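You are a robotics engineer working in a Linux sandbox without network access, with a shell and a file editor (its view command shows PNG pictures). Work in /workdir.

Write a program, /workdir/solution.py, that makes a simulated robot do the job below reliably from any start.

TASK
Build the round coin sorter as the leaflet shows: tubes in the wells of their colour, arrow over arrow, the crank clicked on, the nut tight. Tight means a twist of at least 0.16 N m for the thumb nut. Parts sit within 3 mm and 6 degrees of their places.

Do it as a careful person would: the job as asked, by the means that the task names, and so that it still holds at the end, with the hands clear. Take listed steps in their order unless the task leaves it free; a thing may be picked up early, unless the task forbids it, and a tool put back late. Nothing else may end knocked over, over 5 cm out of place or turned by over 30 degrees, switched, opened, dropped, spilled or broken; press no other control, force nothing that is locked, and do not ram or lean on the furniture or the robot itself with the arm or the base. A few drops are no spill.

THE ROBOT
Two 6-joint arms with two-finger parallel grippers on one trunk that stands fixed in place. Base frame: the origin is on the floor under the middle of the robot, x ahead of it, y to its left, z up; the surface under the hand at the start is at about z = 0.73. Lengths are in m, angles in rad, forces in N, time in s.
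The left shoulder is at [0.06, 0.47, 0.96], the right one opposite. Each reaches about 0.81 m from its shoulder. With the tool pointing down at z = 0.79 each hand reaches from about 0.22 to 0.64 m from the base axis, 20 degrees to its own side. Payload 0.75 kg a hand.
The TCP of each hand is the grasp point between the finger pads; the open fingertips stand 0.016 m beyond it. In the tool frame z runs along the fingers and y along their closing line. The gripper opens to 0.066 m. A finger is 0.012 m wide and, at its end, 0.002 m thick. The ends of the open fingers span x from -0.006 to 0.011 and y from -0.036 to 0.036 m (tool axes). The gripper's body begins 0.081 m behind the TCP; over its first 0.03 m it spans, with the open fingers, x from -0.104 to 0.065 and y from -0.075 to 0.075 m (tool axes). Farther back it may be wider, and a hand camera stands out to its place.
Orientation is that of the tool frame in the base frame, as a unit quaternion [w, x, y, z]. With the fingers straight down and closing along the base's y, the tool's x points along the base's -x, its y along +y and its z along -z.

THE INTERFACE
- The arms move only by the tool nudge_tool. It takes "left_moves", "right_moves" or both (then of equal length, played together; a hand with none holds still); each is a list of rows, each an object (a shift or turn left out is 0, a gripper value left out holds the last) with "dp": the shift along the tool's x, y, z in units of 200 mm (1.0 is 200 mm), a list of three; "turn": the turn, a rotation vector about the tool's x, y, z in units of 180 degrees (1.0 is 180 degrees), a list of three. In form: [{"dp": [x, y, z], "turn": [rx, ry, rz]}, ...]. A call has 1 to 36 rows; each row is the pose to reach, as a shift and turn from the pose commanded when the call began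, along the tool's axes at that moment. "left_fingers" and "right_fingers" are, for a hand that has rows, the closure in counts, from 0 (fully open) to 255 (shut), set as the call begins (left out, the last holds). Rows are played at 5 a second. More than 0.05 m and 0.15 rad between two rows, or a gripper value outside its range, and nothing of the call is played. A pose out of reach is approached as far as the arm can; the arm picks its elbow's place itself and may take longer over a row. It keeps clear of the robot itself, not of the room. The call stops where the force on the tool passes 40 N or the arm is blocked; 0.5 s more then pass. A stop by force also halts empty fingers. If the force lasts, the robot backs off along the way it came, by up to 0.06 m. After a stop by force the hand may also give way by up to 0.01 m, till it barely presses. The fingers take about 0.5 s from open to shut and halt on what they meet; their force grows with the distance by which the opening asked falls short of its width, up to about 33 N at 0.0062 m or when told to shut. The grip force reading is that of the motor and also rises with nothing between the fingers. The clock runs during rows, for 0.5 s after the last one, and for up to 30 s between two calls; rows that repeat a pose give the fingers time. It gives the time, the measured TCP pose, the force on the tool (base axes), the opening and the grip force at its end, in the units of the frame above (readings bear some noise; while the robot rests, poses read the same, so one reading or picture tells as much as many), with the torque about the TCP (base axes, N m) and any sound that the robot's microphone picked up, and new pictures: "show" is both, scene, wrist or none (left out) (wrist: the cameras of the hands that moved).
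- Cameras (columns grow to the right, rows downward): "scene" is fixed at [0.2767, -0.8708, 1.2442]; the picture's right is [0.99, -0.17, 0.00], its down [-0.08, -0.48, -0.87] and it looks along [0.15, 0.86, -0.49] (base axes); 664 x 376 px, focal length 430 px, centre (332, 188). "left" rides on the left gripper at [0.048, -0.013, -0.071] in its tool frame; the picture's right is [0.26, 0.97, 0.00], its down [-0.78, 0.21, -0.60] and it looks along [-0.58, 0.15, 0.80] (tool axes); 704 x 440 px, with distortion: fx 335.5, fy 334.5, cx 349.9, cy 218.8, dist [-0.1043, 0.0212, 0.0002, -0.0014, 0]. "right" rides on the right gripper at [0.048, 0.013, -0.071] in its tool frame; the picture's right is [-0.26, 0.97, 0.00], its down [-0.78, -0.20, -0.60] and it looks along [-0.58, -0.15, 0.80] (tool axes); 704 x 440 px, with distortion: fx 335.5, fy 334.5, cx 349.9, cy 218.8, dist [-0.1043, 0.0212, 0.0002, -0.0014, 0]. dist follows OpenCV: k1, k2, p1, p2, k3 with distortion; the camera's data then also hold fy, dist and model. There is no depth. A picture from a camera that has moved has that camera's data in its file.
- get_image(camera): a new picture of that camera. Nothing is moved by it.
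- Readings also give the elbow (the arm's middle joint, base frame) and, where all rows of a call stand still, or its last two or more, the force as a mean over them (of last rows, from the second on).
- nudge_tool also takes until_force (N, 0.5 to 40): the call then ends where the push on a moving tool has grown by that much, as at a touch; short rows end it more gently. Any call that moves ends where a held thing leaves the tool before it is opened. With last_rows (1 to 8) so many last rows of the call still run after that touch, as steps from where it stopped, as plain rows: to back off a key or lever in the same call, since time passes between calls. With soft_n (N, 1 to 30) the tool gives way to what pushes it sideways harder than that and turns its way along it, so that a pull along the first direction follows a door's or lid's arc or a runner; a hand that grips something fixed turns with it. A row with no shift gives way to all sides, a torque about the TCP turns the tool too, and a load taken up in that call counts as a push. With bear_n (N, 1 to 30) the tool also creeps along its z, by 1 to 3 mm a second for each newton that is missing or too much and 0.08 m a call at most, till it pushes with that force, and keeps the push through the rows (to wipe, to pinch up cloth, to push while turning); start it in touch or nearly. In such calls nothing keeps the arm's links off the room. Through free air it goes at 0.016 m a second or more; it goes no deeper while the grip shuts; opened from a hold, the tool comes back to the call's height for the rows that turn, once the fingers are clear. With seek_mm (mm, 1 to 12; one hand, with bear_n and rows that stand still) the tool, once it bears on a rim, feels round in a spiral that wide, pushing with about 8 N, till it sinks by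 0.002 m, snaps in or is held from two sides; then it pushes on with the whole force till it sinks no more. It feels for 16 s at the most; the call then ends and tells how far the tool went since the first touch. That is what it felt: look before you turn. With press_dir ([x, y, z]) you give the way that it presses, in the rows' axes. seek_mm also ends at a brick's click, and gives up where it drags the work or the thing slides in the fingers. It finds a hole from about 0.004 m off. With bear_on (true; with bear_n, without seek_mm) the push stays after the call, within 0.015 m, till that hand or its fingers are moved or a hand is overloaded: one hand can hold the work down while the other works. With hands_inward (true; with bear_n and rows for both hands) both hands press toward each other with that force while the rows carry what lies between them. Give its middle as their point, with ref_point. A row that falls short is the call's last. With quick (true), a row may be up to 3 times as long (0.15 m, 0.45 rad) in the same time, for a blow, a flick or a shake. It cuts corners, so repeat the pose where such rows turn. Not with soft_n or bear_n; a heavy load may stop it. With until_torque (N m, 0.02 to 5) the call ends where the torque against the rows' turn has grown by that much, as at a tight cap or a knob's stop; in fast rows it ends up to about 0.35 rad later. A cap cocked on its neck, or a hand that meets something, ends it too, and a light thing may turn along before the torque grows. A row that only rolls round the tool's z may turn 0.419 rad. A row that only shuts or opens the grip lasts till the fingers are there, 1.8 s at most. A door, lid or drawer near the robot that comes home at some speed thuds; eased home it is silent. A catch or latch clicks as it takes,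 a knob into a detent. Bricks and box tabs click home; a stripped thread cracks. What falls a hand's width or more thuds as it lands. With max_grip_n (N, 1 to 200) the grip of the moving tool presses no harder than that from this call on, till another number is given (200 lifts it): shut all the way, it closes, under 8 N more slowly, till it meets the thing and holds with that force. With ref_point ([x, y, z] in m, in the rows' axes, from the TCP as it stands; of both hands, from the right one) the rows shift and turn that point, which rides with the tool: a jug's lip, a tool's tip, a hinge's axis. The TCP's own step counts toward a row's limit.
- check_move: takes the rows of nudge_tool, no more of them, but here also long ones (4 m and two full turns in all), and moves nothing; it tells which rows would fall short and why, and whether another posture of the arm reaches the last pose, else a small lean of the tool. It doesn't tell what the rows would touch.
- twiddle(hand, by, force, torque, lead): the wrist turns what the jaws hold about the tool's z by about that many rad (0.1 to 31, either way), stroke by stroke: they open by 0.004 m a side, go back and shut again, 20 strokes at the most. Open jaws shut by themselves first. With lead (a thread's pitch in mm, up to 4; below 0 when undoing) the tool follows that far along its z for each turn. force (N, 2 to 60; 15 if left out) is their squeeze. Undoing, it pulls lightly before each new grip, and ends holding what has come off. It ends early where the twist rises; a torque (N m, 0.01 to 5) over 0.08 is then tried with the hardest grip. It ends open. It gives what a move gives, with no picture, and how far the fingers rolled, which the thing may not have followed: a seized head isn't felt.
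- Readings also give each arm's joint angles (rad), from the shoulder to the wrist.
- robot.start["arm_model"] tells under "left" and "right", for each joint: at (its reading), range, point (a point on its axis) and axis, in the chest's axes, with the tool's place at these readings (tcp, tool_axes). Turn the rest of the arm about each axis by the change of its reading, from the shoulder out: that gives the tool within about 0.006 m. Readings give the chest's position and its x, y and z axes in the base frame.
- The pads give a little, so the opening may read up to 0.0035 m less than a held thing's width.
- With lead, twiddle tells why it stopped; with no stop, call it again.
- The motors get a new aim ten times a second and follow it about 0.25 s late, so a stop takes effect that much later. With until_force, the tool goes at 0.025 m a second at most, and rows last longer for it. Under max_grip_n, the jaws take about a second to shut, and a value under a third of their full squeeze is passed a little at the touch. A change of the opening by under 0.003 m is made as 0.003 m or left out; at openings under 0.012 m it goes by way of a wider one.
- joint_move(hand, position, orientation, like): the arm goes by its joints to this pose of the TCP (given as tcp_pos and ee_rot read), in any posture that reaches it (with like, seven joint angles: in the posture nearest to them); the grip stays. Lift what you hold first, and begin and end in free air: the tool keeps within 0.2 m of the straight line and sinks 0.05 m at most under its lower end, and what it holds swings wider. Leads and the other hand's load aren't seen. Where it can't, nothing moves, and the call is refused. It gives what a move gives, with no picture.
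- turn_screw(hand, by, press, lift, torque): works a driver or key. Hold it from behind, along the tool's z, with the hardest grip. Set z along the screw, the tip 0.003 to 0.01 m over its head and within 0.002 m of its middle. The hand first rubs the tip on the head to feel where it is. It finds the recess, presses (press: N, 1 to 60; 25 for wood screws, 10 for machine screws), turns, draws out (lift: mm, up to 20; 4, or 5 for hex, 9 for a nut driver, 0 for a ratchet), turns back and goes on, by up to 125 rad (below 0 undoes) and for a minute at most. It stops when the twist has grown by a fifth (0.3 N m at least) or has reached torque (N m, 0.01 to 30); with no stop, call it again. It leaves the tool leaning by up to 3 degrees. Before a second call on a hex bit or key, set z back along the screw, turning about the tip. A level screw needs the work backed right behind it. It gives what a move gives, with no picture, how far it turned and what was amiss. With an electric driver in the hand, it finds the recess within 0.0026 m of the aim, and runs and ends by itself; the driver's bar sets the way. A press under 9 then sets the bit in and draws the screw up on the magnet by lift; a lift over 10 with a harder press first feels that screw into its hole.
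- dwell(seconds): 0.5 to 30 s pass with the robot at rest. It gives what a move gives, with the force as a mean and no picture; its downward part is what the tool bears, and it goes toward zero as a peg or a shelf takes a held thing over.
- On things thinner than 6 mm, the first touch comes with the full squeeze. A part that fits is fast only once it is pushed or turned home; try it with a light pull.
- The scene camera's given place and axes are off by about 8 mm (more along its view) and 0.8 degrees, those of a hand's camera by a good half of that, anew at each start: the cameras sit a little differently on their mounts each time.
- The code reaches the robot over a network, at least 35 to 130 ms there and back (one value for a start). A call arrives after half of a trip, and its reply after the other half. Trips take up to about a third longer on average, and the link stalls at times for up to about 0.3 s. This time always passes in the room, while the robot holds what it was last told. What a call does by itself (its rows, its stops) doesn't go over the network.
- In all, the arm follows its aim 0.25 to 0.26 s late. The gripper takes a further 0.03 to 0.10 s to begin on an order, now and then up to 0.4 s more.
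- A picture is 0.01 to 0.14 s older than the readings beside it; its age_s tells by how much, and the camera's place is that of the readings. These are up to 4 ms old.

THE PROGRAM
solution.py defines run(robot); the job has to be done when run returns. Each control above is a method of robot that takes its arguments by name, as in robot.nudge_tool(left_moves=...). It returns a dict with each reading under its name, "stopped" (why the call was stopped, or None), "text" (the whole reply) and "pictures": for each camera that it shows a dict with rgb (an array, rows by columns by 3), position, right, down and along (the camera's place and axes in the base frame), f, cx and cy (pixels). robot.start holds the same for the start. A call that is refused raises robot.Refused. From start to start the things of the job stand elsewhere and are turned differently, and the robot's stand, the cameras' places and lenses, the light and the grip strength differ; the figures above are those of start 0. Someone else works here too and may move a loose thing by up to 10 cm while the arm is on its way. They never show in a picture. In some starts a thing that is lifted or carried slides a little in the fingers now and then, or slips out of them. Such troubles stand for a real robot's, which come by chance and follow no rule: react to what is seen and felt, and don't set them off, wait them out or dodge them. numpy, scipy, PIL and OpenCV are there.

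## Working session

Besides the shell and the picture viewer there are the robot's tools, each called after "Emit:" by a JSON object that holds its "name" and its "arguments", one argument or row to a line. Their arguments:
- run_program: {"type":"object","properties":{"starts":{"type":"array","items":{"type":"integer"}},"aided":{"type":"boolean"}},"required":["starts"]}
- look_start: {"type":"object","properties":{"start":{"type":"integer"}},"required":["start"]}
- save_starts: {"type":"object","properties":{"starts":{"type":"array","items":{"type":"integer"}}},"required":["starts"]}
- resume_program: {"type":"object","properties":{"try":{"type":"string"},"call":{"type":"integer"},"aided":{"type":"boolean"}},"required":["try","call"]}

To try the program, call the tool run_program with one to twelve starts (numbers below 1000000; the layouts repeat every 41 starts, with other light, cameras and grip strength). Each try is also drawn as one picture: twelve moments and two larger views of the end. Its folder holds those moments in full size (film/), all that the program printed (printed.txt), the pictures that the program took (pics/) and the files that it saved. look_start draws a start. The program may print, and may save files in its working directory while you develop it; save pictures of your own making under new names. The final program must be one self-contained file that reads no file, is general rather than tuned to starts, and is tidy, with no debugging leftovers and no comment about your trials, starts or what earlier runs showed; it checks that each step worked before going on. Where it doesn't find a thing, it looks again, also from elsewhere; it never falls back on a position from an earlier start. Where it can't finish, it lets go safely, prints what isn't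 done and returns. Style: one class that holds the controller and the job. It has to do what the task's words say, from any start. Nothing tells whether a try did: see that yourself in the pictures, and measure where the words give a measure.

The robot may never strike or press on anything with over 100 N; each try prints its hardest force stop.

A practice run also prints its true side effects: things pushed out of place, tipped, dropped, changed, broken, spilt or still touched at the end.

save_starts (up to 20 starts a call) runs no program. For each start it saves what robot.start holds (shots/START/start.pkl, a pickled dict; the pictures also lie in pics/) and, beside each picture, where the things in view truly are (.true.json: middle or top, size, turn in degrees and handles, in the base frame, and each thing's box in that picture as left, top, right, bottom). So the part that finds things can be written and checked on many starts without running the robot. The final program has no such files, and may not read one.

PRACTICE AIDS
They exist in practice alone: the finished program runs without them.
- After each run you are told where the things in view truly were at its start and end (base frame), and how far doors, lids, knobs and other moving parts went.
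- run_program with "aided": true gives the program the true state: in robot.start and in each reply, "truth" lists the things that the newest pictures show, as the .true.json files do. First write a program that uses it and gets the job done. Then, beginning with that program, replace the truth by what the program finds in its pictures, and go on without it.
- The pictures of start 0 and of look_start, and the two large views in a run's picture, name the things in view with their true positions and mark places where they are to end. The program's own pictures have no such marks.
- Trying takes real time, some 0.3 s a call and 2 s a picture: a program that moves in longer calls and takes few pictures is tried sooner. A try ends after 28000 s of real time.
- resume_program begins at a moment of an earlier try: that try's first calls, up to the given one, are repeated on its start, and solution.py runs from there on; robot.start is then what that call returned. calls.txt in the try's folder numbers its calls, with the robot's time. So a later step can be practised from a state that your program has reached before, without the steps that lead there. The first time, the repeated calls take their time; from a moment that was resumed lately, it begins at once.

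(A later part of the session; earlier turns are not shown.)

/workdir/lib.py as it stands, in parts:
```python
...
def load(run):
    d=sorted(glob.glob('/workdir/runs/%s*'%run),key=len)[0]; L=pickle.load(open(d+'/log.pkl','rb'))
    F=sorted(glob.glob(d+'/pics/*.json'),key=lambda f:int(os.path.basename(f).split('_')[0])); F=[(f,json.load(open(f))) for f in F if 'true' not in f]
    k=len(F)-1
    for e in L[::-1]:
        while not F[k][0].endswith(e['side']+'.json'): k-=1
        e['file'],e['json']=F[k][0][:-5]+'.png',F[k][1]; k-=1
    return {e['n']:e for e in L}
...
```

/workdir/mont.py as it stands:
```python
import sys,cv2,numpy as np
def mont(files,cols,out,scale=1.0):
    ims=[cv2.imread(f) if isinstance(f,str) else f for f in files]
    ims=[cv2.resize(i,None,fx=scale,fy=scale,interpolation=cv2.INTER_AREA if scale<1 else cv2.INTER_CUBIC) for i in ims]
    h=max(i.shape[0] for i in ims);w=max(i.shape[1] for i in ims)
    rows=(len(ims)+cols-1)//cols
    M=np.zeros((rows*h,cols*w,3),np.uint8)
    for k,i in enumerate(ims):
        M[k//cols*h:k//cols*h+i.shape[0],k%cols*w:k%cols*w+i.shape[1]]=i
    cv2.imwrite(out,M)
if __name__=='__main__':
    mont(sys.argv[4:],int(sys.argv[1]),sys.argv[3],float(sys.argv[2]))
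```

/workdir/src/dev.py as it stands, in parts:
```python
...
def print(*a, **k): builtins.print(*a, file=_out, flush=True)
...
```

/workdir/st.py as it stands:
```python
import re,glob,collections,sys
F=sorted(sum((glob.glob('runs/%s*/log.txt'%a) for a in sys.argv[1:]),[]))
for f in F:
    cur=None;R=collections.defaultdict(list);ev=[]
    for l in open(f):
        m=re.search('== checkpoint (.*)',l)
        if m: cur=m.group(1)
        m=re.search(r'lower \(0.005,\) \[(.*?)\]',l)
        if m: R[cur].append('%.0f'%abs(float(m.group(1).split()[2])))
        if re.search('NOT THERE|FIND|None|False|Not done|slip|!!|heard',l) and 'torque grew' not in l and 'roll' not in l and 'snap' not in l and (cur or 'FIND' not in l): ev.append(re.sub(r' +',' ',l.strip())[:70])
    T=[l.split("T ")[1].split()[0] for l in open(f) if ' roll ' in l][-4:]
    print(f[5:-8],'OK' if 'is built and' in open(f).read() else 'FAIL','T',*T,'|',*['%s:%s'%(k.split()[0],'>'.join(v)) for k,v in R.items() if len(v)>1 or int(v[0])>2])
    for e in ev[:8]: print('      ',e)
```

Emit:
{"name": "run_program", "arguments": {
  "starts": [134,135,136,137,138,140,141,142,164,165,166,167]
}}

```text
start 134: the program ran to its end; ended at 1030 s after 583 calls; force stops 0; side effects: none; picture: runs/046_start134/film.png
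truly, at the start (base frame, m): round coin sorter base middle [0.507, -0.036, 0.741], turned -85.0 degrees; five pence tube middle [0.45, 0.328, 0.771], turned -90.0 degrees; one penny tube middle [0.37, 0.394, 0.771], turned -90.0 degrees; twenty pence tube middle [0.45, 0.196, 0.771], turned -90.0 degrees; one pound tube middle [0.37, 0.262, 0.771], turned -90.0 degrees; ten pence tube middle [0.45, 0.394, 0.771], turned -90.0 degrees; two pence tube middle [0.37, 0.328, 0.771], turned -90.0 degrees; fifty pence tube middle [0.37, 0.196, 0.771], turned -90.0 degrees; two pound tube middle [0.45, 0.262, 0.771], turned -90.0 degrees; pillar middle [0.555, 0.25, 0.78], turned -90.0 degrees; pillar middle [0.62, 0.25, 0.78], turned -90.0 degrees; pillar middle [0.555, 0.19, 0.78], turned -90.0 degrees; pillar middle [0.62, 0.19, 0.78], turned -90.0 degrees; gauge plate middle [0.569, -0.267, 0.766], turned -87.0 degrees; hopper ring middle [0.4, -0.377, 0.746], turned -87.0 degrees; coin wheel middle [0.59, 0.357, 0.747], turned -90.0 degrees
truly, at the end (base frame, m): round coin sorter base middle [0.412, 0.039, 0.741], turned -94.0 degrees; five pence tube middle [0.365, 0.022, 0.773], turned -93.0 degrees; one penny tube middle [0.391, -0.007, 0.773], turned -94.0 degrees; one pound tube middle [0.461, 0.015, 0.773], turned -94.0 degrees; ten pence tube middle [0.465, 0.056, 0.773], turned -94.0 degrees; two pence tube middle [0.438, 0.085, 0.773], turned -95.0 degrees; fifty pence tube middle [0.399, 0.088, 0.773], turned -95.0 degrees; two pound tube middle [0.368, 0.062, 0.773], turned -92.0 degrees; pillar middle [0.472, -0.028, 0.784], turned -82.0 degrees; pillar middle [0.349, -0.019, 0.784], turned -104.0 degrees; pillar middle [0.482, 0.097, 0.784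], turned -103.0 degrees; pillar middle [0.357, 0.105, 0.784], turned -81.0 degrees; gauge plate middle [0.407, 0.039, 0.848], turned -94.0 degrees; hopper ring middle [0.416, 0.039, 0.832], turned -94.0 degrees; coin wheel middle [0.416, 0.039, 0.833], turned -90.0 degrees; collar middle [0.416, 0.039, 0.859], turned -85.0 degrees
real 1215 s built 19

start 135: the program ran to its end; ended at 1048 s after 560 calls; force stops 0; side effects: none; picture: runs/046_start135/film.png
truly, at the start (base frame, m): round coin sorter base middle [0.507, -0.047, 0.741], turned -92.0 degrees; five pence tube middle [0.45, 0.328, 0.771], turned -90.0 degrees; one penny tube middle [0.37, 0.394, 0.771], turned -90.0 degrees; twenty pence tube middle [0.45, 0.196, 0.771], turned -90.0 degrees; one pound tube middle [0.37, 0.262, 0.771], turned -90.0 degrees; ten pence tube middle [0.45, 0.394, 0.771], turned -90.0 degrees; two pence tube middle [0.37, 0.328, 0.771], turned -90.0 degrees; fifty pence tube middle [0.37, 0.196, 0.771], turned -90.0 degrees; two pound tube middle [0.45, 0.262, 0.771], turned -90.0 degrees; pillar middle [0.555, 0.25, 0.78], turned -90.0 degrees; pillar middle [0.62, 0.25, 0.78], turned -90.0 degrees; pillar middle [0.555, 0.19, 0.78], turned -90.0 degrees; pillar middle [0.62, 0.19, 0.78], turned -90.0 degrees; gauge plate middle [0.562, -0.303, 0.766], turned -92.0 degrees; hopper ring middle [0.385, -0.4, 0.746], turned -92.0 degrees; coin wheel middle [0.59, 0.357, 0.747], turned -90.0 degrees
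truly, at the end (base frame, m): round coin sorter base middle [0.4, 0.024, 0.741], turned -98.0 degrees; five pence tube middle [0.352, 0.011, 0.773], turned -97.0 degrees; one penny tube middle [0.376, -0.022, 0.773], turned -97.0 degrees; twenty pence tube middle [0.416, -0.027, 0.773], turned -97.0 degrees; one pound tube middle [0.448, -0.003, 0.773], turned -98.0 degrees; ten pence tube middle [0.452, 0.038, 0.773], turned -98.0 degrees; two pence tube middle [0.428, 0.069, 0.773], turned -98.0 degrees; fifty pence tube middle [0.389, 0.074, 0.773], turned -98.0 degrees; two pound tube middle [0.357, 0.05, 0.773], turned -96.0 degrees; pillar middle [0.456, -0.046, 0.784], turned -107.0 degrees; pillar middle [0.332, -0.029, 0.784], turned -88.0 degrees; pillar middle [0.473, 0.077, 0.784], turned -109.0 degrees; pillar middle [0.349, 0.094, 0.784], turned -108.0 degrees; gauge plate middle [0.394, 0.025, 0.848], turned -97.0 degrees; hopper ring middle [0.402, 0.024, 0.832], turned -98.0 degrees; coin wheel middle [0.402, 0.024, 0.833], turned -98.0 degrees
real 1266 s built 19

start 136: the program ran to its end; ended at 1063 s after 591 calls; force stops 0; side effects: none; picture: runs/046_start136/film.png
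truly, at the start (base frame, m): round coin sorter base middle [0.468, 0.021, 0.741], turned -93.0 degrees; five pence tube middle [0.4, 0.378, 0.771], turned -90.0 degrees; one penny tube middle [0.32, 0.444, 0.771], turned -90.0 degrees; twenty pence tube middle [0.4, 0.246, 0.771], turned -90.0 degrees; one pound tube middle [0.32, 0.312, 0.771], turned -90.0 degrees; ten pence tube middle [0.4, 0.444, 0.771], turned -90.0 degrees; two pence tube middle [0.32, 0.378, 0.771], turned -90.0 degrees; fifty pence tube middle [0.32, 0.246, 0.771], turned -90.0 degrees; two pound tube middle [0.4, 0.312, 0.771], turned -90.0 degrees; pillar middle [0.505, 0.3, 0.78], turned -90.0 degrees; pillar middle [0.57, 0.3, 0.78], turned -90.0 degrees; pillar middle [0.505, 0.24, 0.78], turned -90.0 degrees; pillar middle [0.57, 0.24, 0.78], turned -90.0 degrees; gauge plate middle [0.524, -0.193, 0.766], turned -91.0 degrees; hopper ring middle [0.348, -0.29, 0.746], turned -91.0 degrees; coin wheel middle [0.54, 0.407, 0.747], turned -90.0 degrees
truly, at the end (base frame, m): round coin sorter base middle [0.366, 0.014, 0.741], turned -90.0 degrees; five pence tube middle [0.32, -0.006, 0.773], turned -89.0 degrees; one penny tube middle [0.348, -0.035, 0.773], turned -90.0 degrees; twenty pence tube middle [0.388, -0.034, 0.773], turned -91.0 degrees; one pound tube middle [0.416, -0.006, 0.773], turned -90.0 degrees; ten pence tube middle [0.416, 0.034, 0.773], turned -90.0 degrees; two pence tube middle [0.388, 0.062, 0.773], turned -91.0 degrees; fifty pence tube middle [0.348, 0.062, 0.773], turned -90.0 degrees; two pound tube middle [0.321, 0.033, 0.773], turned -89.0 degrees; pillar middle [0.431, -0.048, 0.784], turned -99.0 degrees; pillar middle [0.306, -0.049,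 0.784], turned -80.0 degrees; pillar middle [0.43, 0.076, 0.784], turned -81.0 degrees; pillar middle [0.306, 0.077, 0.784], turned -81.0 degrees; gauge plate middle [0.36, 0.014, 0.848], turned -90.0 degrees; hopper ring middle [0.368, 0.014, 0.832], turned -90.0 degrees; coin wheel middle [0.369, 0.014, 0.833], turned -81.0 degrees
real 1344 s built 19

start 137: the program ran to its end; ended at 982 s after 574 calls; force stops 0; side effects: none; picture: runs/046_start137/film.png
truly, at the start (base frame, m): round coin sorter base middle [0.439, -0.033, 0.741], turned -83.0 degrees; five pence tube middle [0.4, 0.328, 0.771], turned -90.0 degrees; one penny tube middle [0.32, 0.394, 0.771], turned -90.0 degrees; twenty pence tube middle [0.4, 0.196, 0.771], turned -90.0 degrees; one pound tube middle [0.32, 0.262, 0.771], turned -90.0 degrees; ten pence tube middle [0.4, 0.394, 0.771], turned -90.0 degrees; two pence tube middle [0.32, 0.328, 0.771], turned -90.0 degrees; fifty pence tube middle [0.32, 0.196, 0.771], turned -90.0 degrees; two pound tube middle [0.4, 0.262, 0.771], turned -90.0 degrees; pillar middle [0.505, 0.25, 0.78], turned -90.0 degrees; pillar middle [0.57, 0.25, 0.78], turned -90.0 degrees; pillar middle [0.505, 0.19, 0.78], turned -90.0 degrees; pillar middle [0.57, 0.19, 0.78], turned -90.0 degrees; gauge plate middle [0.506, -0.276, 0.766], turned -90.0 degrees; hopper ring middle [0.331, -0.377, 0.746], turned -90.0 degrees; coin wheel middle [0.54, 0.357, 0.747], turned -90.0 degrees
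truly, at the end (base frame, m): round coin sorter base middle [0.345, 0.013, 0.741], turned -93.0 degrees; five pence tube middle [0.298, -0.005, 0.773], turned -92.0 degrees; one penny tube middle [0.325, -0.034, 0.773], turned -92.0 degrees; twenty pence tube middle [0.365, -0.036, 0.773], turned -105.0 degrees; one pound tube middle [0.395, -0.01, 0.773], turned -95.0 degrees; ten pence tube middle [0.396, 0.031, 0.773], turned -93.0 degrees; two pence tube middle [0.369, 0.06, 0.773], turned -92.0 degrees; fifty pence tube middle [0.329, 0.062, 0.773], turned -93.0 degrees; two pound tube middle [0.3, 0.035, 0.773], turned -91.0 degrees; pillar middle [0.406, -0.053, 0.784], turned -104.0 degrees; pillar middle [0.283, -0.046, 0.784], turned -87.0 degrees; pillar middle [0.412, 0.072, 0.784], turned -102.0 degrees; pillar middle [0.289, 0.078, 0.784], turned -105.0 degrees; gauge plate middle [0.339, 0.013, 0.848], turned -93.0 degrees; hopper ring middle [0.347, 0.012, 0.832], turned -93.0 degrees; coin wheel middle [0.348, 0.012, 0.833], turned -90.0 degrees
real 1196 s built 19

start 138: the program ran to its end; ended at 1018 s after 560 calls; force stops 0; side effects: none; picture: runs/046_start138/film.png
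truly, at the start (base frame, m): round coin sorter base middle [0.434, -0.028, 0.741], turned -101.0 degrees; five pence tube middle [0.4, 0.328, 0.771], turned -90.0 degrees; one penny tube middle [0.32, 0.394, 0.771], turned -90.0 degrees; twenty pence tube middle [0.4, 0.196, 0.771], turned -90.0 degrees; one pound tube middle [0.32, 0.262, 0.771], turned -90.0 degrees; ten pence tube middle [0.4, 0.394, 0.771], turned -90.0 degrees; two pence tube middle [0.32, 0.328, 0.771], turned -90.0 degrees; fifty pence tube middle [0.32, 0.196, 0.771], turned -90.0 degrees; two pound tube middle [0.4, 0.262, 0.771], turned -90.0 degrees; pillar middle [0.505, 0.25, 0.78], turned -90.0 degrees; pillar middle [0.57, 0.25, 0.78], turned -90.0 degrees; pillar middle [0.505, 0.19, 0.78], turned -90.0 degrees; pillar middle [0.57, 0.19, 0.78], turned -90.0 degrees; gauge plate middle [0.514, -0.249, 0.766], turned -92.0 degrees; hopper ring middle [0.337, -0.346, 0.746], turned -92.0 degrees; coin wheel middle [0.54, 0.357, 0.747], turned -90.0 degrees
truly, at the end (base frame, m): round coin sorter base middle [0.356, 0.013, 0.741], turned -95.0 degrees; five pence tube middle [0.308, -0.003, 0.773], turned -94.0 degrees; one penny tube middle [0.334, -0.034, 0.773], turned -93.0 degrees; twenty pence tube middle [0.373, -0.037, 0.773], turned -95.0 degrees; one pound tube middle [0.404, -0.013, 0.773], turned -94.0 degrees; ten pence tube middle [0.407, 0.028, 0.773], turned -96.0 degrees; two pence tube middle [0.383, 0.058, 0.773], turned -95.0 degrees; fifty pence tube middle [0.342, 0.062, 0.773], turned -95.0 degrees; two pound tube middle [0.312, 0.037, 0.773], turned -94.0 degrees; pillar middle [0.414, -0.055, 0.784], turned -104.0 degrees; pillar middle [0.291, -0.044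, 0.784], turned -87.0 degrees; pillar middle [0.425, 0.069, 0.784], turned -107.0 degrees; pillar middle [0.302, 0.08, 0.784], turned -84.0 degrees; gauge plate middle [0.35, 0.013, 0.848], turned -95.0 degrees; hopper ring middle [0.358, 0.012, 0.832], turned -95.0 degrees; coin wheel middle [0.359, 0.012, 0.833], turned -94.0 degrees
real 1187 s built 19

start 140: the program ran to its end; ended at 1039 s after 567 calls; force stops 0; side effects: none; picture: runs/046_start140/film.png
truly, at the start (base frame, m): round coin sorter base middle [0.407, -0.073, 0.741], turned -89.0 degrees; five pence tube middle [0.35, 0.278, 0.771], turned -90.0 degrees; one penny tube middle [0.27, 0.344, 0.771], turned -90.0 degrees; twenty pence tube middle [0.35, 0.146, 0.771], turned -90.0 degrees; one pound tube middle [0.27, 0.212, 0.771], turned -90.0 degrees; ten pence tube middle [0.35, 0.344, 0.771], turned -90.0 degrees; two pence tube middle [0.27, 0.278, 0.771], turned -90.0 degrees; fifty pence tube middle [0.27, 0.146, 0.771], turned -90.0 degrees; two pound tube middle [0.35, 0.212, 0.771], turned -90.0 degrees; pillar middle [0.455, 0.2, 0.78], turned -90.0 degrees; pillar middle [0.52, 0.2, 0.78], turned -90.0 degrees; pillar middle [0.455, 0.14, 0.78], turned -90.0 degrees; pillar middle [0.52, 0.14, 0.78], turned -90.0 degrees; gauge plate middle [0.474, -0.296, 0.766], turned -90.0 degrees; hopper ring middle [0.301, -0.399, 0.746], turned -90.0 degrees; coin wheel middle [0.49, 0.307, 0.747], turned -90.0 degrees
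truly, at the end (base frame, m): round coin sorter base middle [0.316, 0.0, 0.741], turned -92.0 degrees; five pence tube middle [0.27, -0.019, 0.773], turned -96.0 degrees; one penny tube middle [0.298, -0.048, 0.773], turned -94.0 degrees; twenty pence tube middle [0.337, -0.049, 0.773], turned -105.0 degrees; one pound tube middle [0.367, -0.021, 0.773], turned -94.0 degrees; two pound tube middle [0.271, 0.021, 0.773], turned -94.0 degrees; pillar middle [0.379, -0.064, 0.784], turned -90.0 degrees; pillar middle [0.255, -0.06, 0.784], turned -91.0 degrees; pillar middle [0.258, 0.064, 0.784], turned -91.0 degrees; gauge plate middle [0.31, 0.001, 0.848], turned -91.0 degrees; hopper ring middle [0.318, 0.0, 0.832], turned -92.0 degrees; coin wheel middle [0.318, 0.0, 0.833], turned -91.0 degrees; collar middle [0.265, -0.257, 0.739], turned -90.0 degrees; crank middle [0.392, -0.302, 0.744], turned 111.0 degrees; thumb nut middle [0.482, -0.436, 0.741], turned -90.0 degrees; hopper tray middle [0.391, -0.346, 0.736], turned -90.0 degrees
FAILED RuntimeError('the crank was not found')
real 1129 s built 16

start 141: the program ran to its end; ended at 1067 s after 581 calls; force stops 0; side effects: none; picture: runs/046_start141/film.png
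truly, at the start (base frame, m): round coin sorter base middle [0.506, -0.041, 0.741], turned -94.0 degrees; five pence tube middle [0.45, 0.328, 0.771], turned -90.0 degrees; one penny tube middle [0.37, 0.394, 0.771], turned -90.0 degrees; twenty pence tube middle [0.45, 0.196, 0.771], turned -90.0 degrees; one pound tube middle [0.37, 0.262, 0.771], turned -90.0 degrees; ten pence tube middle [0.45, 0.394, 0.771], turned -90.0 degrees; two pence tube middle [0.37, 0.328, 0.771], turned -90.0 degrees; fifty pence tube middle [0.37, 0.196, 0.771], turned -90.0 degrees; two pound tube middle [0.45, 0.262, 0.771], turned -90.0 degrees; pillar middle [0.555, 0.25, 0.78], turned -90.0 degrees; pillar middle [0.62, 0.25, 0.78], turned -90.0 degrees; pillar middle [0.555, 0.19, 0.78], turned -90.0 degrees; pillar middle [0.62, 0.19, 0.78], turned -90.0 degrees; gauge plate middle [0.568, -0.25, 0.766], turned -91.0 degrees; hopper ring middle [0.393, -0.35, 0.746], turned -91.0 degrees; coin wheel middle [0.59, 0.357, 0.747], turned -90.0 degrees
truly, at the end (base frame, m): round coin sorter base middle [0.403, 0.036, 0.741], turned -95.0 degrees; five pence tube middle [0.356, 0.02, 0.773], turned -94.0 degrees; one penny tube middle [0.382, -0.01, 0.773], turned -96.0 degrees; twenty pence tube middle [0.421, -0.014, 0.773], turned -95.0 degrees; one pound tube middle [0.452, 0.012, 0.773], turned -94.0 degrees; ten pence tube middle [0.455, 0.052, 0.773], turned -93.0 degrees; two pence tube middle [0.43, 0.082, 0.773], turned -95.0 degrees; fifty pence tube middle [0.39, 0.086, 0.773], turned -96.0 degrees; two pound tube middle [0.359, 0.06, 0.773], turned -94.0 degrees; pillar middle [0.462, -0.031, 0.784], turned -106.0 degrees; pillar middle [0.338, -0.021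, 0.784], turned -105.0 degrees; pillar middle [0.473, 0.092, 0.784], turned -61.0 degrees; pillar middle [0.349, 0.104, 0.784], turned -84.0 degrees; gauge plate middle [0.397, 0.037, 0.848], turned -95.0 degrees; hopper ring middle [0.406, 0.036, 0.832], turned -95.0 degrees; coin wheel middle [0.406, 0.036, 0.833], turned -93.0 degrees
real 1257 s built 19

start 142: the program ran to its end; ended at 1017 s after 579 calls; force stops 0; side effects: none; picture: runs/046_start142/film.png
truly, at the start (base frame, m): round coin sorter base middle [0.47, 0.001, 0.741], turned -91.0 degrees; five pence tube middle [0.4, 0.378, 0.771], turned -90.0 degrees; one penny tube middle [0.32, 0.444, 0.771], turned -90.0 degrees; twenty pence tube middle [0.4, 0.246, 0.771], turned -90.0 degrees; one pound tube middle [0.32, 0.312, 0.771], turned -90.0 degrees; ten pence tube middle [0.4, 0.444, 0.771], turned -90.0 degrees; two pence tube middle [0.32, 0.378, 0.771], turned -90.0 degrees; fifty pence tube middle [0.32, 0.246, 0.771], turned -90.0 degrees; two pound tube middle [0.4, 0.312, 0.771], turned -90.0 degrees; pillar middle [0.505, 0.3, 0.78], turned -90.0 degrees; pillar middle [0.57, 0.3, 0.78], turned -90.0 degrees; pillar middle [0.505, 0.24, 0.78], turned -90.0 degrees; pillar middle [0.57, 0.24, 0.78], turned -90.0 degrees; gauge plate middle [0.515, -0.225, 0.766], turned -93.0 degrees; hopper ring middle [0.336, -0.318, 0.746], turned -93.0 degrees; coin wheel middle [0.54, 0.407, 0.747], turned -90.0 degrees
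truly, at the end (base frame, m): round coin sorter base middle [0.354, 0.018, 0.741], turned -93.0 degrees; five pence tube middle [0.308, 0.0, 0.773], turned -91.0 degrees; twenty pence tube middle [0.375, -0.032, 0.773], turned -94.0 degrees; one pound tube middle [0.404, -0.005, 0.773], turned -92.0 degrees; ten pence tube middle [0.406, 0.035, 0.773], turned -93.0 degrees; two pence tube middle [0.379, 0.065, 0.773], turned -92.0 degrees; fifty pence tube middle [0.339, 0.067, 0.773], turned -92.0 degrees; two pound tube middle [0.31, 0.04, 0.773], turned -91.0 degrees; pillar middle [0.416, -0.047, 0.784], turned -106.0 degrees; pillar middle [0.292, -0.042, 0.784], turned -86.0 degrees; pillar middle [0.421, 0.077, 0.784], turned -104.0 degrees; pillar middle [0.297, 0.083, 0.784], turned -107.0 degrees; gauge plate middle [0.349, 0.017, 0.848], turned -92.0 degrees; hopper ring middle [0.357, 0.017, 0.832], turned -92.0 degrees; coin wheel middle [0.358, 0.017, 0.833], turned -94.0 degrees; collar middle [0.358, 0.017, 0.859], turned -90.0 degrees
real 1201 s built 19

start 164: the program ran to its end; ended at 989 s after 557 calls; force stops 0; side effects: none; picture: runs/046_start164/film.png
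truly, at the start (base frame, m): round coin sorter base middle [0.474, -0.06, 0.741], turned -90.0 degrees; five pence tube middle [0.4, 0.278, 0.771], turned -90.0 degrees; one penny tube middle [0.32, 0.344, 0.771], turned -90.0 degrees; twenty pence tube middle [0.4, 0.146, 0.771], turned -90.0 degrees; one pound tube middle [0.32, 0.212, 0.771], turned -90.0 degrees; ten pence tube middle [0.4, 0.344, 0.771], turned -90.0 degrees; two pence tube middle [0.32, 0.278, 0.771], turned -90.0 degrees; fifty pence tube middle [0.32, 0.146, 0.771], turned -90.0 degrees; two pound tube middle [0.4, 0.212, 0.771], turned -90.0 degrees; pillar middle [0.505, 0.2, 0.78], turned -90.0 degrees; pillar middle [0.57, 0.2, 0.78], turned -90.0 degrees; pillar middle [0.505, 0.14, 0.78], turned -90.0 degrees; pillar middle [0.57, 0.14, 0.78], turned -90.0 degrees; gauge plate middle [0.508, -0.288, 0.766], turned -90.0 degrees; hopper ring middle [0.334, -0.39, 0.746], turned -90.0 degrees; coin wheel middle [0.54, 0.307, 0.747], turned -90.0 degrees
truly, at the end (base frame, m): round coin sorter base middle [0.347, -0.005, 0.741], turned -96.0 degrees; five pence tube middle [0.3, -0.019, 0.773], turned -97.0 degrees; one penny tube middle [0.325, -0.051, 0.773], turned -96.0 degrees; twenty pence tube middle [0.364, -0.055, 0.773], turned -98.0 degrees; one pound tube middle [0.396, -0.031, 0.773], turned -100.0 degrees; ten pence tube middle [0.399, 0.009, 0.773], turned -98.0 degrees; two pence tube middle [0.375, 0.04, 0.773], turned -96.0 degrees; fifty pence tube middle [0.335, 0.045, 0.773], turned -97.0 degrees; two pound tube middle [0.304, 0.02, 0.773], turned -100.0 degrees; pillar middle [0.405, -0.074, 0.784], turned -106.0 degrees; pillar middle [0.281, -0.06,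 0.784], turned -85.0 degrees; pillar middle [0.418, 0.049, 0.784], turned -130.0 degrees; pillar middle [0.295, 0.063, 0.784], turned -86.0 degrees; gauge plate middle [0.341, -0.005, 0.848], turned -96.0 degrees; hopper ring middle [0.35, -0.006, 0.832], turned -96.0 degrees; coin wheel middle [0.35, -0.006, 0.833], turned -99.0 degrees
real 1233 s built 19

start 165: the program ran to its end; ended at 1005 s after 576 calls; force stops 0; side effects: none; picture: runs/046_start165/film.png
truly, at the start (base frame, m): round coin sorter base middle [0.519, -0.094, 0.741], turned -89.0 degrees; five pence tube middle [0.45, 0.278, 0.771], turned -90.0 degrees; one penny tube middle [0.37, 0.344, 0.771], turned -90.0 degrees; twenty pence tube middle [0.45, 0.146, 0.771], turned -90.0 degrees; one pound tube middle [0.37, 0.212, 0.771], turned -90.0 degrees; ten pence tube middle [0.45, 0.344, 0.771], turned -90.0 degrees; two pence tube middle [0.37, 0.278, 0.771], turned -90.0 degrees; fifty pence tube middle [0.37, 0.146, 0.771], turned -90.0 degrees; two pound tube middle [0.45, 0.212, 0.771], turned -90.0 degrees; pillar middle [0.555, 0.2, 0.78], turned -90.0 degrees; pillar middle [0.62, 0.2, 0.78], turned -90.0 degrees; pillar middle [0.555, 0.14, 0.78], turned -90.0 degrees; pillar middle [0.62, 0.14, 0.78], turned -90.0 degrees; gauge plate middle [0.561, -0.322, 0.766], turned -89.0 degrees; hopper ring middle [0.39, -0.428, 0.746], turned -89.0 degrees; coin wheel middle [0.59, 0.307, 0.747], turned -90.0 degrees
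truly, at the end (base frame, m): round coin sorter base middle [0.404, -0.035, 0.741], turned -94.0 degrees; five pence tube middle [0.358, -0.051, 0.773], turned -92.0 degrees; one penny tube middle [0.383, -0.081, 0.773], turned -94.0 degrees; twenty pence tube middle [0.423, -0.084, 0.773], turned -94.0 degrees; one pound tube middle [0.453, -0.058, 0.773], turned -94.0 degrees; ten pence tube middle [0.456, -0.018, 0.773], turned -94.0 degrees; two pence tube middle [0.43, 0.012, 0.773], turned -94.0 degrees; fifty pence tube middle [0.39, 0.015, 0.773], turned -94.0 degrees; two pound tube middle [0.36, -0.011, 0.773], turned -93.0 degrees; pillar middle [0.464, -0.101, 0.784], turned -83.0 degrees; pillar middle [0.34, -0.093, 0.784], turned -83.0 degrees; pillar middle [0.473, 0.023, 0.784], turned -109.0 degrees; pillar middle [0.349, 0.031, 0.784], turned -85.0 degrees; gauge plate middle [0.398, -0.034, 0.848], turned -94.0 degrees; hopper ring middle [0.406, -0.034, 0.832], turned -94.0 degrees; coin wheel middle [0.406, -0.035, 0.833], turned -87.0 degrees
real 1211 s built 19

start 166: the program ran to its end; ended at 1088 s after 596 calls; force stops 0; side effects: none; picture: runs/046_start166/film.png
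truly, at the start (base frame, m): round coin sorter base middle [0.465, 0.065, 0.741], turned -93.0 degrees; five pence tube middle [0.4, 0.428, 0.771], turned -90.0 degrees; one penny tube middle [0.32, 0.494, 0.771], turned -90.0 degrees; twenty pence tube middle [0.4, 0.296, 0.771], turned -90.0 degrees; one pound tube middle [0.32, 0.362, 0.771], turned -90.0 degrees; ten pence tube middle [0.4, 0.494, 0.771], turned -90.0 degrees; two pence tube middle [0.32, 0.428, 0.771], turned -90.0 degrees; fifty pence tube middle [0.32, 0.296, 0.771], turned -90.0 degrees; two pound tube middle [0.4, 0.362, 0.771], turned -90.0 degrees; pillar middle [0.505, 0.35, 0.78], turned -90.0 degrees; pillar middle [0.57, 0.35, 0.78], turned -90.0 degrees; pillar middle [0.505, 0.29, 0.78], turned -90.0 degrees; pillar middle [0.57, 0.29, 0.78], turned -90.0 degrees; gauge plate middle [0.51, -0.177, 0.766], turned -89.0 degrees; hopper ring middle [0.339, -0.283, 0.746], turned -89.0 degrees; coin wheel middle [0.54, 0.457, 0.747], turned -90.0 degrees
truly, at the end (base frame, m): round coin sorter base middle [0.357, 0.023, 0.741], turned -91.0 degrees; five pence tube middle [0.311, 0.005, 0.773], turned -91.0 degrees; twenty pence tube middle [0.379, -0.025, 0.773], turned -91.0 degrees; one pound tube middle [0.407, 0.002, 0.773], turned -88.0 degrees; ten pence tube middle [0.408, 0.042, 0.773], turned -93.0 degrees; two pence tube middle [0.381, 0.071, 0.773], turned -82.0 degrees; fifty pence tube middle [0.34, 0.072, 0.773], turned -91.0 degrees; two pound tube middle [0.312, 0.044, 0.773], turned -89.0 degrees; pillar middle [0.421, -0.04, 0.784], turned -78.0 degrees; pillar middle [0.297, -0.037, 0.784], turned -105.0 degrees; pillar middle [0.422, 0.084, 0.784], turned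 -100.0 degrees; pillar middle [0.299, 0.087, 0.784], turned -74.0 degrees; gauge plate middle [0.351, 0.024, 0.848], turned -91.0 degrees; hopper ring middle [0.359, 0.023, 0.832], turned -91.0 degrees; coin wheel middle [0.359, 0.023, 0.833], turned -90.0 degrees; collar middle [0.359, 0.023, 0.859], turned 77.0 degrees
real 1274 s built 19

start 167: the program ran to its end; ended at 1066 s after 600 calls; force stops 0; side effects: none; picture: runs/046_start167/film.png
truly, at the start (base frame, m): round coin sorter base middle [0.465, 0.035, 0.741], turned -91.0 degrees; five pence tube middle [0.4, 0.378, 0.771], turned -90.0 degrees; one penny tube middle [0.32, 0.444, 0.771], turned -90.0 degrees; twenty pence tube middle [0.4, 0.246, 0.771], turned -90.0 degrees; one pound tube middle [0.32, 0.312, 0.771], turned -90.0 degrees; ten pence tube middle [0.4, 0.444, 0.771], turned -90.0 degrees; two pence tube middle [0.32, 0.378, 0.771], turned -90.0 degrees; fifty pence tube middle [0.32, 0.246, 0.771], turned -90.0 degrees; two pound tube middle [0.4, 0.312, 0.771], turned -90.0 degrees; pillar middle [0.505, 0.3, 0.78], turned -90.0 degrees; pillar middle [0.57, 0.3, 0.78], turned -90.0 degrees; pillar middle [0.505, 0.24, 0.78], turned -90.0 degrees; pillar middle [0.57, 0.24, 0.78], turned -90.0 degrees; gauge plate middle [0.519, -0.22, 0.766], turned -88.0 degrees; hopper ring middle [0.349, -0.327, 0.746], turned -88.0 degrees; coin wheel middle [0.54, 0.407, 0.747], turned -90.0 degrees
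truly, at the end (base frame, m): round coin sorter base middle [0.366, 0.016, 0.741], turned -89.0 degrees; five pence tube middle [0.321, -0.004, 0.773], turned -87.0 degrees; twenty pence tube middle [0.388, -0.031, 0.773], turned -90.0 degrees; one pound tube middle [0.417, -0.003, 0.773], turned -88.0 degrees; ten pence tube middle [0.416, 0.037, 0.773], turned -90.0 degrees; two pence tube middle [0.388, 0.064, 0.773], turned -90.0 degrees; fifty pence tube middle [0.348, 0.064, 0.773], turned -90.0 degrees; two pound tube middle [0.32, 0.036, 0.773], turned -88.0 degrees; pillar middle [0.431, -0.045, 0.784], turned -79.0 degrees; pillar middle [0.307, -0.046, 0.784], turned -100.0 degrees; pillar middle [0.429, 0.08, 0.784], turned -75.0 degrees; pillar middle [0.305, 0.077, 0.784], turned -77.0 degrees; gauge plate middle [0.36, 0.017, 0.848], turned -89.0 degrees; hopper ring middle [0.368, 0.017, 0.832], turned -89.0 degrees; coin wheel middle [0.368, 0.017, 0.833], turned -89.0 degrees; collar middle [0.369, 0.017, 0.859], turned -6.0 degrees
real 1270 s built 19
```

```bash
cd /workdir; python3 st.py 046; grep -n "checkpoint crank" -A60 runs/046_start140/log.txt | cut -c1-200 | head -90
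```

```text
046_start134 OK T 0.04 0.12 0.28 0.36 | first:13>1
046_start135 OK T 0.03 0.07 0.27 0.28 |
046_start136 OK T 0.03 0.15 0.26 0.27 |
       [472 814] spot collar None
046_start137 OK T 0.12 0.17 0.36 0.39 |
046_start138 OK T 0.04 0.23 0.25 0.24 | orange:11>1
046_start140 FAIL T | green:10>0
       !! stopped 458 stopped in row 8 (right hand): the held thing left the 
       ~~ 458 heard: thud
       raise Slipped(f'the {name} slipped out of the fingers')
       <run_path>.Slipped: the crank slipped out of the fingers
       Not done: the crank was not found. Parts not in place: crank, collar, 
046_start141 OK T 0.13 0.17 0.25 0.32 |
046_start142 OK T 0.03 0.17 0.28 0.31 |
       [42 88] grasp base False 0.0 14.0
046_start164 OK T 0.02 0.11 0.29 0.32 | yellow:10>0
046_start165 OK T 0.04 0.16 0.3 0.34 |
046_start166 OK T 0.05 0.1 0.36 0.39 | fourth:1>1
       [352 659] INSPECT fourth pillar False [0.2 0.6 3.2] [-0.5 -0. -0. ] re
046_start167 OK T 0.02 0.06 0.24 0.26 |
318:[447 814] == checkpoint crank
319-[447 814]   plan crank right yaw 50 tilt 0 stretch 0.368 0.545
320-[450 823]   sorter n666 s0.70 d[-0.8  0.5 -0.1] r[0.1 0.1 0.2] 
321-[450 823]   plan crank right yaw 50 tilt 0 stretch 0.368 0.545
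322-[452 827]   plan crank right yaw 50 tilt 0 stretch 0.366 0.545
323-[453 829]    settle 0 [-0.1 -0.1 -0.7] [-0.2 -0.1 -0. ]
324-[455 832]    lower (0.015,) [-0.6 -0.4  0. ] [ 0.  -0.1  0.2] off [-4.7 -2.8 -2.   5.6  0.4 -5.7] [0.2, 1.3, 5.5] 0.048
325-[455 832]    settle 0 [-0.6 -0.4  0. ] [ 0.  -0.1  0.2]
326-[456 833]   grasp crank True 34.9 36.0
327-   !! stopped 458 stopped in row 8 (right hand): the held thing left the tool; the commanded pose is now the measured one
328-   ~~ 458 heard: thud
329-Traceback (most recent call last):
330-  File "solution.py", line 1370, in mount
331-    if self.fit_part(name):
332-       ~~~~~~~~~~~~~^^^^^^
333-  File "solution.py", line 1358, in fit_part
334-    self.insert(arm, name)
335-    ~~~~~~~~~~~^^^^^^^^^^^
336-  File "solution.py", line 1245, in insert
337-    self.travel(arm, hovering())
338-    ~~~~~~~~~~~^^^^^^^^^^^^^^^^^
339-  File "solution.py", line 793, in travel
340-    self.fly(arm, goal, opening)
341-    ~~~~~~~~^^^^^^^^^^^^^^^^^^^^
342-  File "solution.py", line 780, in fly
343-    if self.glide(arm, route + [goal], 0.16, opening=opening):
344-       ~~~~~~~~~~^^^^^^^^^^^^^^^^^^^^^^^^^^^^^^^^^^^^^^^^^^^^
345-  File "solution.py", line 770, in glide
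346-    return self.follow(arm, path, free, opening)
347-           ~~~~~~~~~~~^^^^^^^^^^^^^^^^^^^^^^^^^^
348-  File "solution.py", line 1464, in follow
349-    q0 = arm.joints; r = super().follow(arm, path, free, opening)
350-                         ~~~~~~~~~~~~~~^^^^^^^^^^^^^^^^^^^^^^^^^^
351-  File "solution.py", line 745, in follow
352-    done = self.play(arm, commands + commands[-1:], opening)
353-  File "solution.py", line 1470, in play
354-    r = super().play(arm, commands, opening); import sys
355-  File "solution.py", line 727, in play
356-    if not self.nudge(arm, steps, chunk[-1], **options):
357-           ~~~~~~~~~~^^^^^^^^^^^^^^^^^^^^^^^^^^^^^^^^^^
358-  File "solution.py", line 710, in nudge
359-    raise Slipped(f'the {name} slipped out of the fingers')
360-<run_path>.Slipped: the crank slipped out of the fingers
361-
362-During handling of the above exception, another exception occurred:
363-
364-Traceback (most recent call last):
365-  File "solution.py", line 1521, in build
366-    try: super().build()
367-         ~~~~~~~~~~~~~^^
368-  File "solution.py", line 1394, in build
369-    self.mount(name)
370-    ~~~~~~~~~~^^^^^^
371-  File "solution.py", line 1524, in mount
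372-    s.check(name); super().mount(name)
373-                   ~~~~~~~~~~~~~^^^^^^
374-  File "solution.py", line 1374, in mount
375-    self.search(name)
376-    ~~~~~~~~~~~^^^^^^
377-  File "solution.py", line 939, in search
378-    raise RuntimeError(f'the {name} was not found')
```

View /workdir/runs/046_start140/film.png

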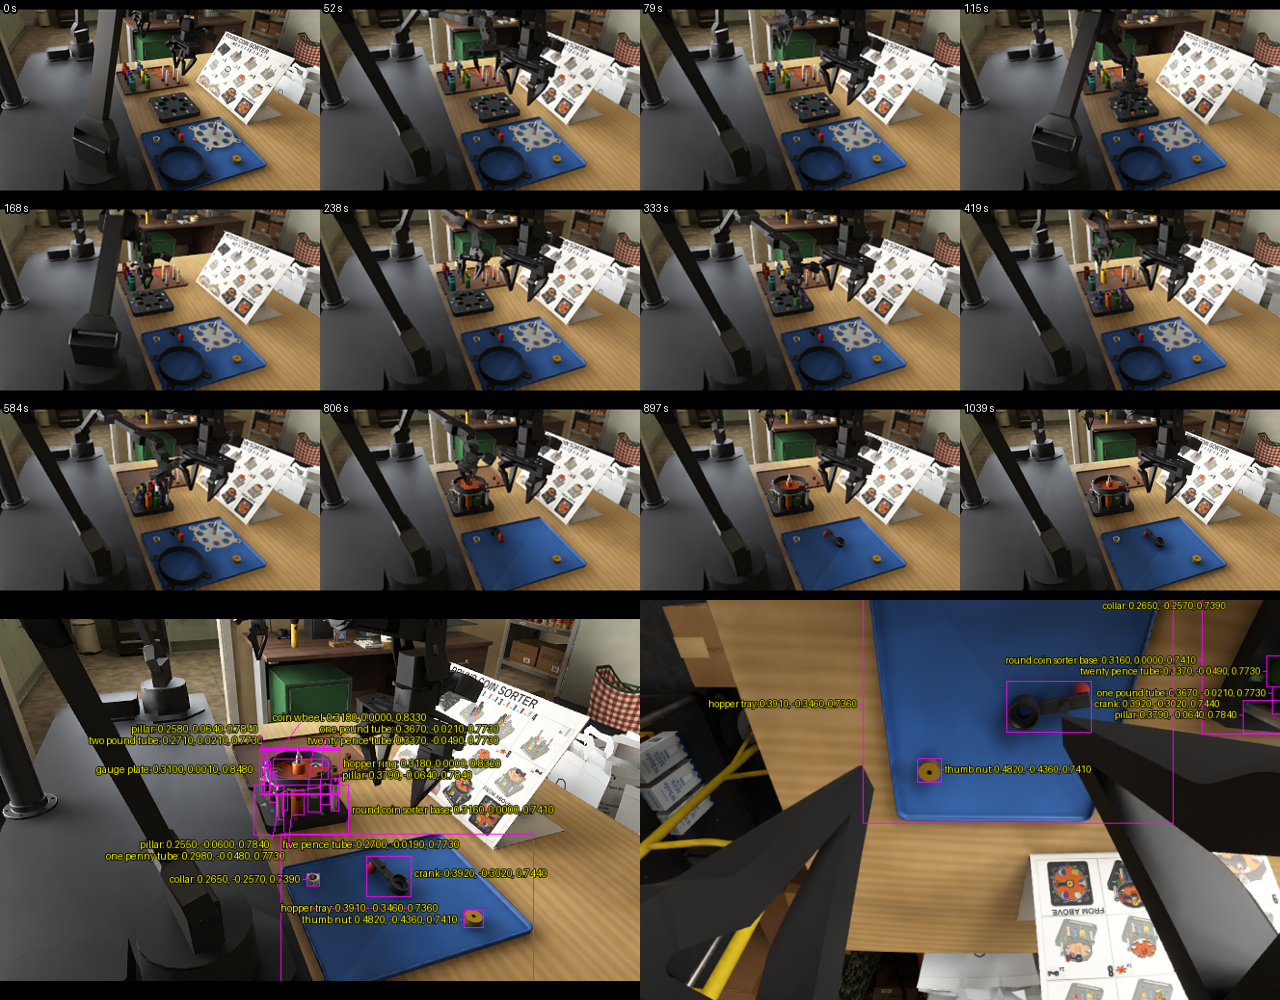

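```bash
cd /workdir && ls runs/046_start140/pics | tail -62 | head -14; ls runs/046_start140/film; cat lib.py t22.py; sed -n 455,462p runs/046_start140/calls.txt | cut -c1-300
```

```text
552_left.json
552_left.png
554_left.json
554_left.png
556_left.json
556_left.png
558_left.json
558_left.png
560_left.json
560_left.png
562_left.json
562_left.png
565_right.json
565_right.png
00_0s.png
01_52s.png
02_79s.png
03_115s.png
04_168s.png
05_238s.png
06_333s.png
07_419s.png
08_584s.png
09_806s.png
10_897s.png
11_1039s.png
import pickle,sys,time
from mont import mont
for f in 'a_geom','b_vision','c_arm': exec(compile(open('/workdir/src/%s.py'%f).read(),f,'exec'))
np.set_printoptions(suppress=True,linewidth=200,precision=2)
def overlay(view,things,others=(),S=2,crop=None,im=None,col=(0,255,0)):
    if im is None:
        im=np.clip(view.image[:,:,::-1],0,255).astype(np.uint8); im[cv2.dilate(view.free,None)>view.free]=(255,0,255)
        im=cv2.resize(im,None,fx=S,fy=S,interpolation=cv2.INTER_CUBIC)
    M=contour(view,things,others); uv,n=trace(view,M,np.eye(4)[None]);uv=uv[0]
    for p in uv:
        if np.abs(p).max()<3000: cv2.circle(im,tuple(int(a) for a in np.round(((p+.5)*S-.5)*16)),12,col,-1,cv2.LINE_AA,4)
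    if crop:
        c=np.clip(((uv.max(0)+uv.min(0))/2*S).astype(int),crop,np.array(im.shape[1::-1])-crop); im=im[c[1]-crop:c[1]+crop,c[0]-crop:c[0]+crop]
    return im
import glob,json,os
def load(run):
    d=sorted(glob.glob('/workdir/runs/%s*'%run),key=len)[0]; L=pickle.load(open(d+'/log.pkl','rb'))
    F=sorted(glob.glob(d+'/pics/*.json'),key=lambda f:int(os.path.basename(f).split('_')[0])); F=[(f,json.load(open(f))) for f in F if 'true' not in f]
    k=len(F)-1
    for e in L[::-1]:
        while not F[k][0].endswith(e['side']+'.json'): k-=1
        e['file'],e['json']=F[k][0][:-5]+'.png',F[k][1]; k-=1
    return {e['n']:e for e in L}
def getview(e):
    j=dict(e['json']); j['rgb']=cv2.imread(e['file'])[:,:,::-1]
    return make_view(j,e['tool'],inverse(e['tool'])@e['camera'],e['opening'],e['gains'],4)
def th(e,names): return [(SHAPES[n],e['poses'][n]) for n in names]
def mm(v): return np.round(np.asarray(v)*1000,1)
def fs(f): return 'n%d s%.2f d%s r%s' % (f.seen, f.share, mm(f.step[:3]), f.step[3:] / DEG)
from lib import *
L=load(sys.argv[1]); ims=[]
for n in map(int,sys.argv[2:]):
    e=L[n]; v=getview(e); T=th(e,e['built'])
    if e['held']:
        H=[(SHAPES[e['held']],e['tool']@e['grip'])]
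        im=overlay(v,H,T,S=1.4,col=(0,0,255)); im=overlay(v,T,H,S=1.4,im=im)
    else: im=overlay(v,th(e,list(e['poses'])),S=1.4)
    ims.append(im)
cv2.imwrite('v/m.png',np.vstack(ims))
455 831.7 s nudge_tool
456 833.1 s nudge_tool
457 835.5 s nudge_tool
458 838.2 s nudge_tool
459 839.0 s joint_move
460 840.7 s nudge_tool
461 840.9 s get_image
462 843.0 s nudge_tool
```

```bash
cd /workdir && ls runs/046_start140/pics/*.png | sed 's/.*\///' | awk -F_ '$1>=449 && $1<480' | tr '\n' ' '; python3 - <<'E'
import cv2,numpy as np,glob
d='runs/046_start140/pics/'
F=[f for f in sorted(glob.glob(d+'*.png')) if 450<=int(f.split('/')[-1].split('_')[0])<470][:4]
print(F)
I=[cv2.imread(f) for f in F]
cv2.imwrite('v/m.png',np.vstack([np.hstack(I[:2]),np.hstack(I[2:4])]))
E
```

```text
454_right.png 458_right.png 462_left.png 464_left.png 475_left.png ['runs/046_start140/pics/454_right.png', 'runs/046_start140/pics/458_right.png', 'runs/046_start140/pics/462_left.png', 'runs/046_start140/pics/464_left.png']
```

View /workdir/v/m.png

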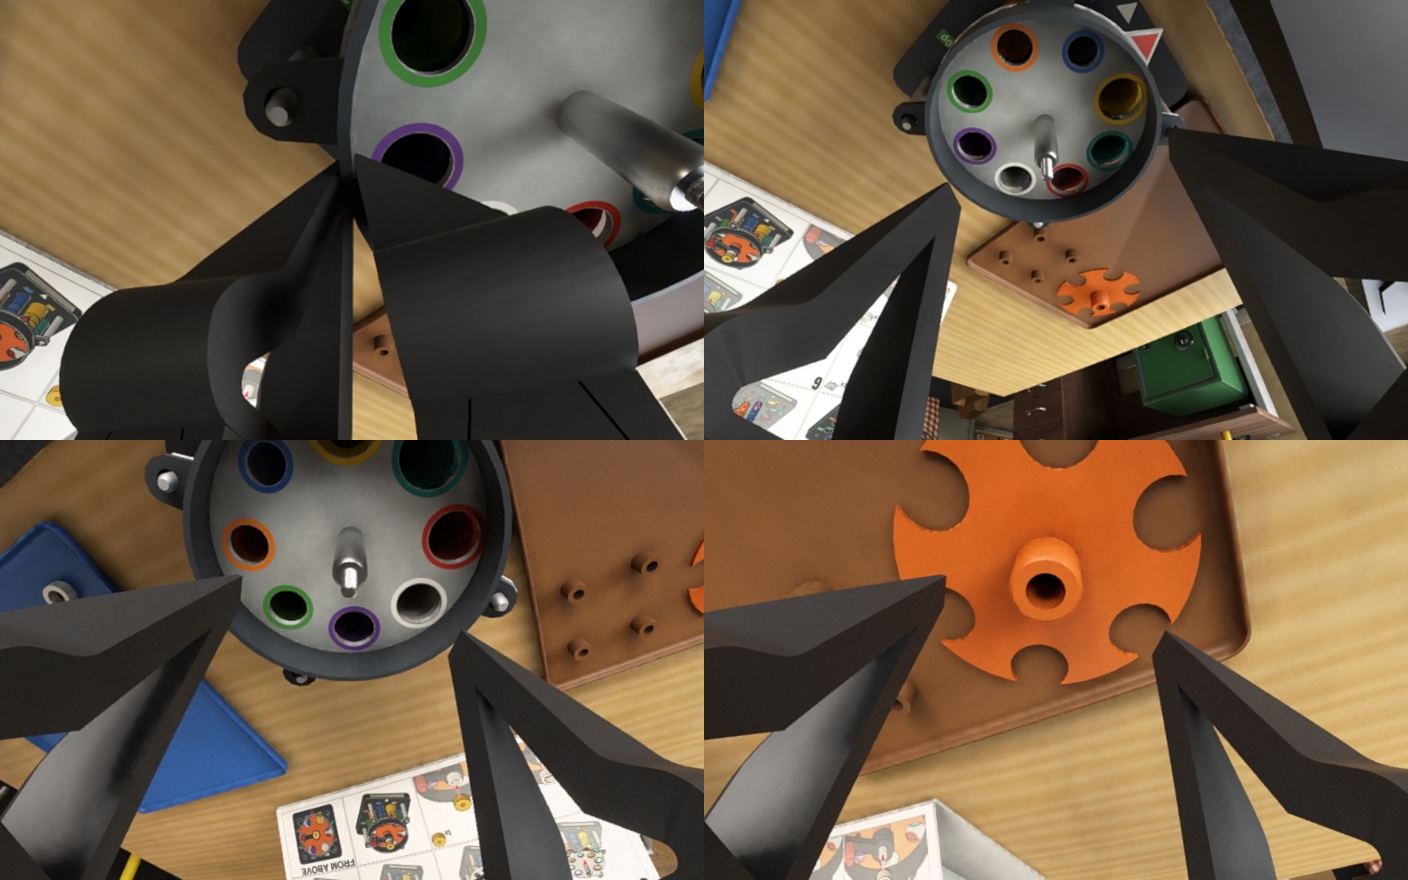

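```bash
cd /workdir && python3 - <<'E'
from lib import *
L=load('046_start140')
N=[n for n in L if n>=452][:4]; print(N,[L[n]['file'] for n in N])
I=[cv2.imread(L[n]['file']) for n in N]
cv2.imwrite('v/m.png',np.vstack([np.hstack(I[:2]),np.hstack(I[2:4])]))
E
```

```text
[452, 461, 463, 465] ['/workdir/runs/046_start140/pics/500_right.png', '/workdir/runs/046_start140/pics/509_right.png', '/workdir/runs/046_start140/pics/511_right.png', '/workdir/runs/046_start140/pics/513_right.png']
```

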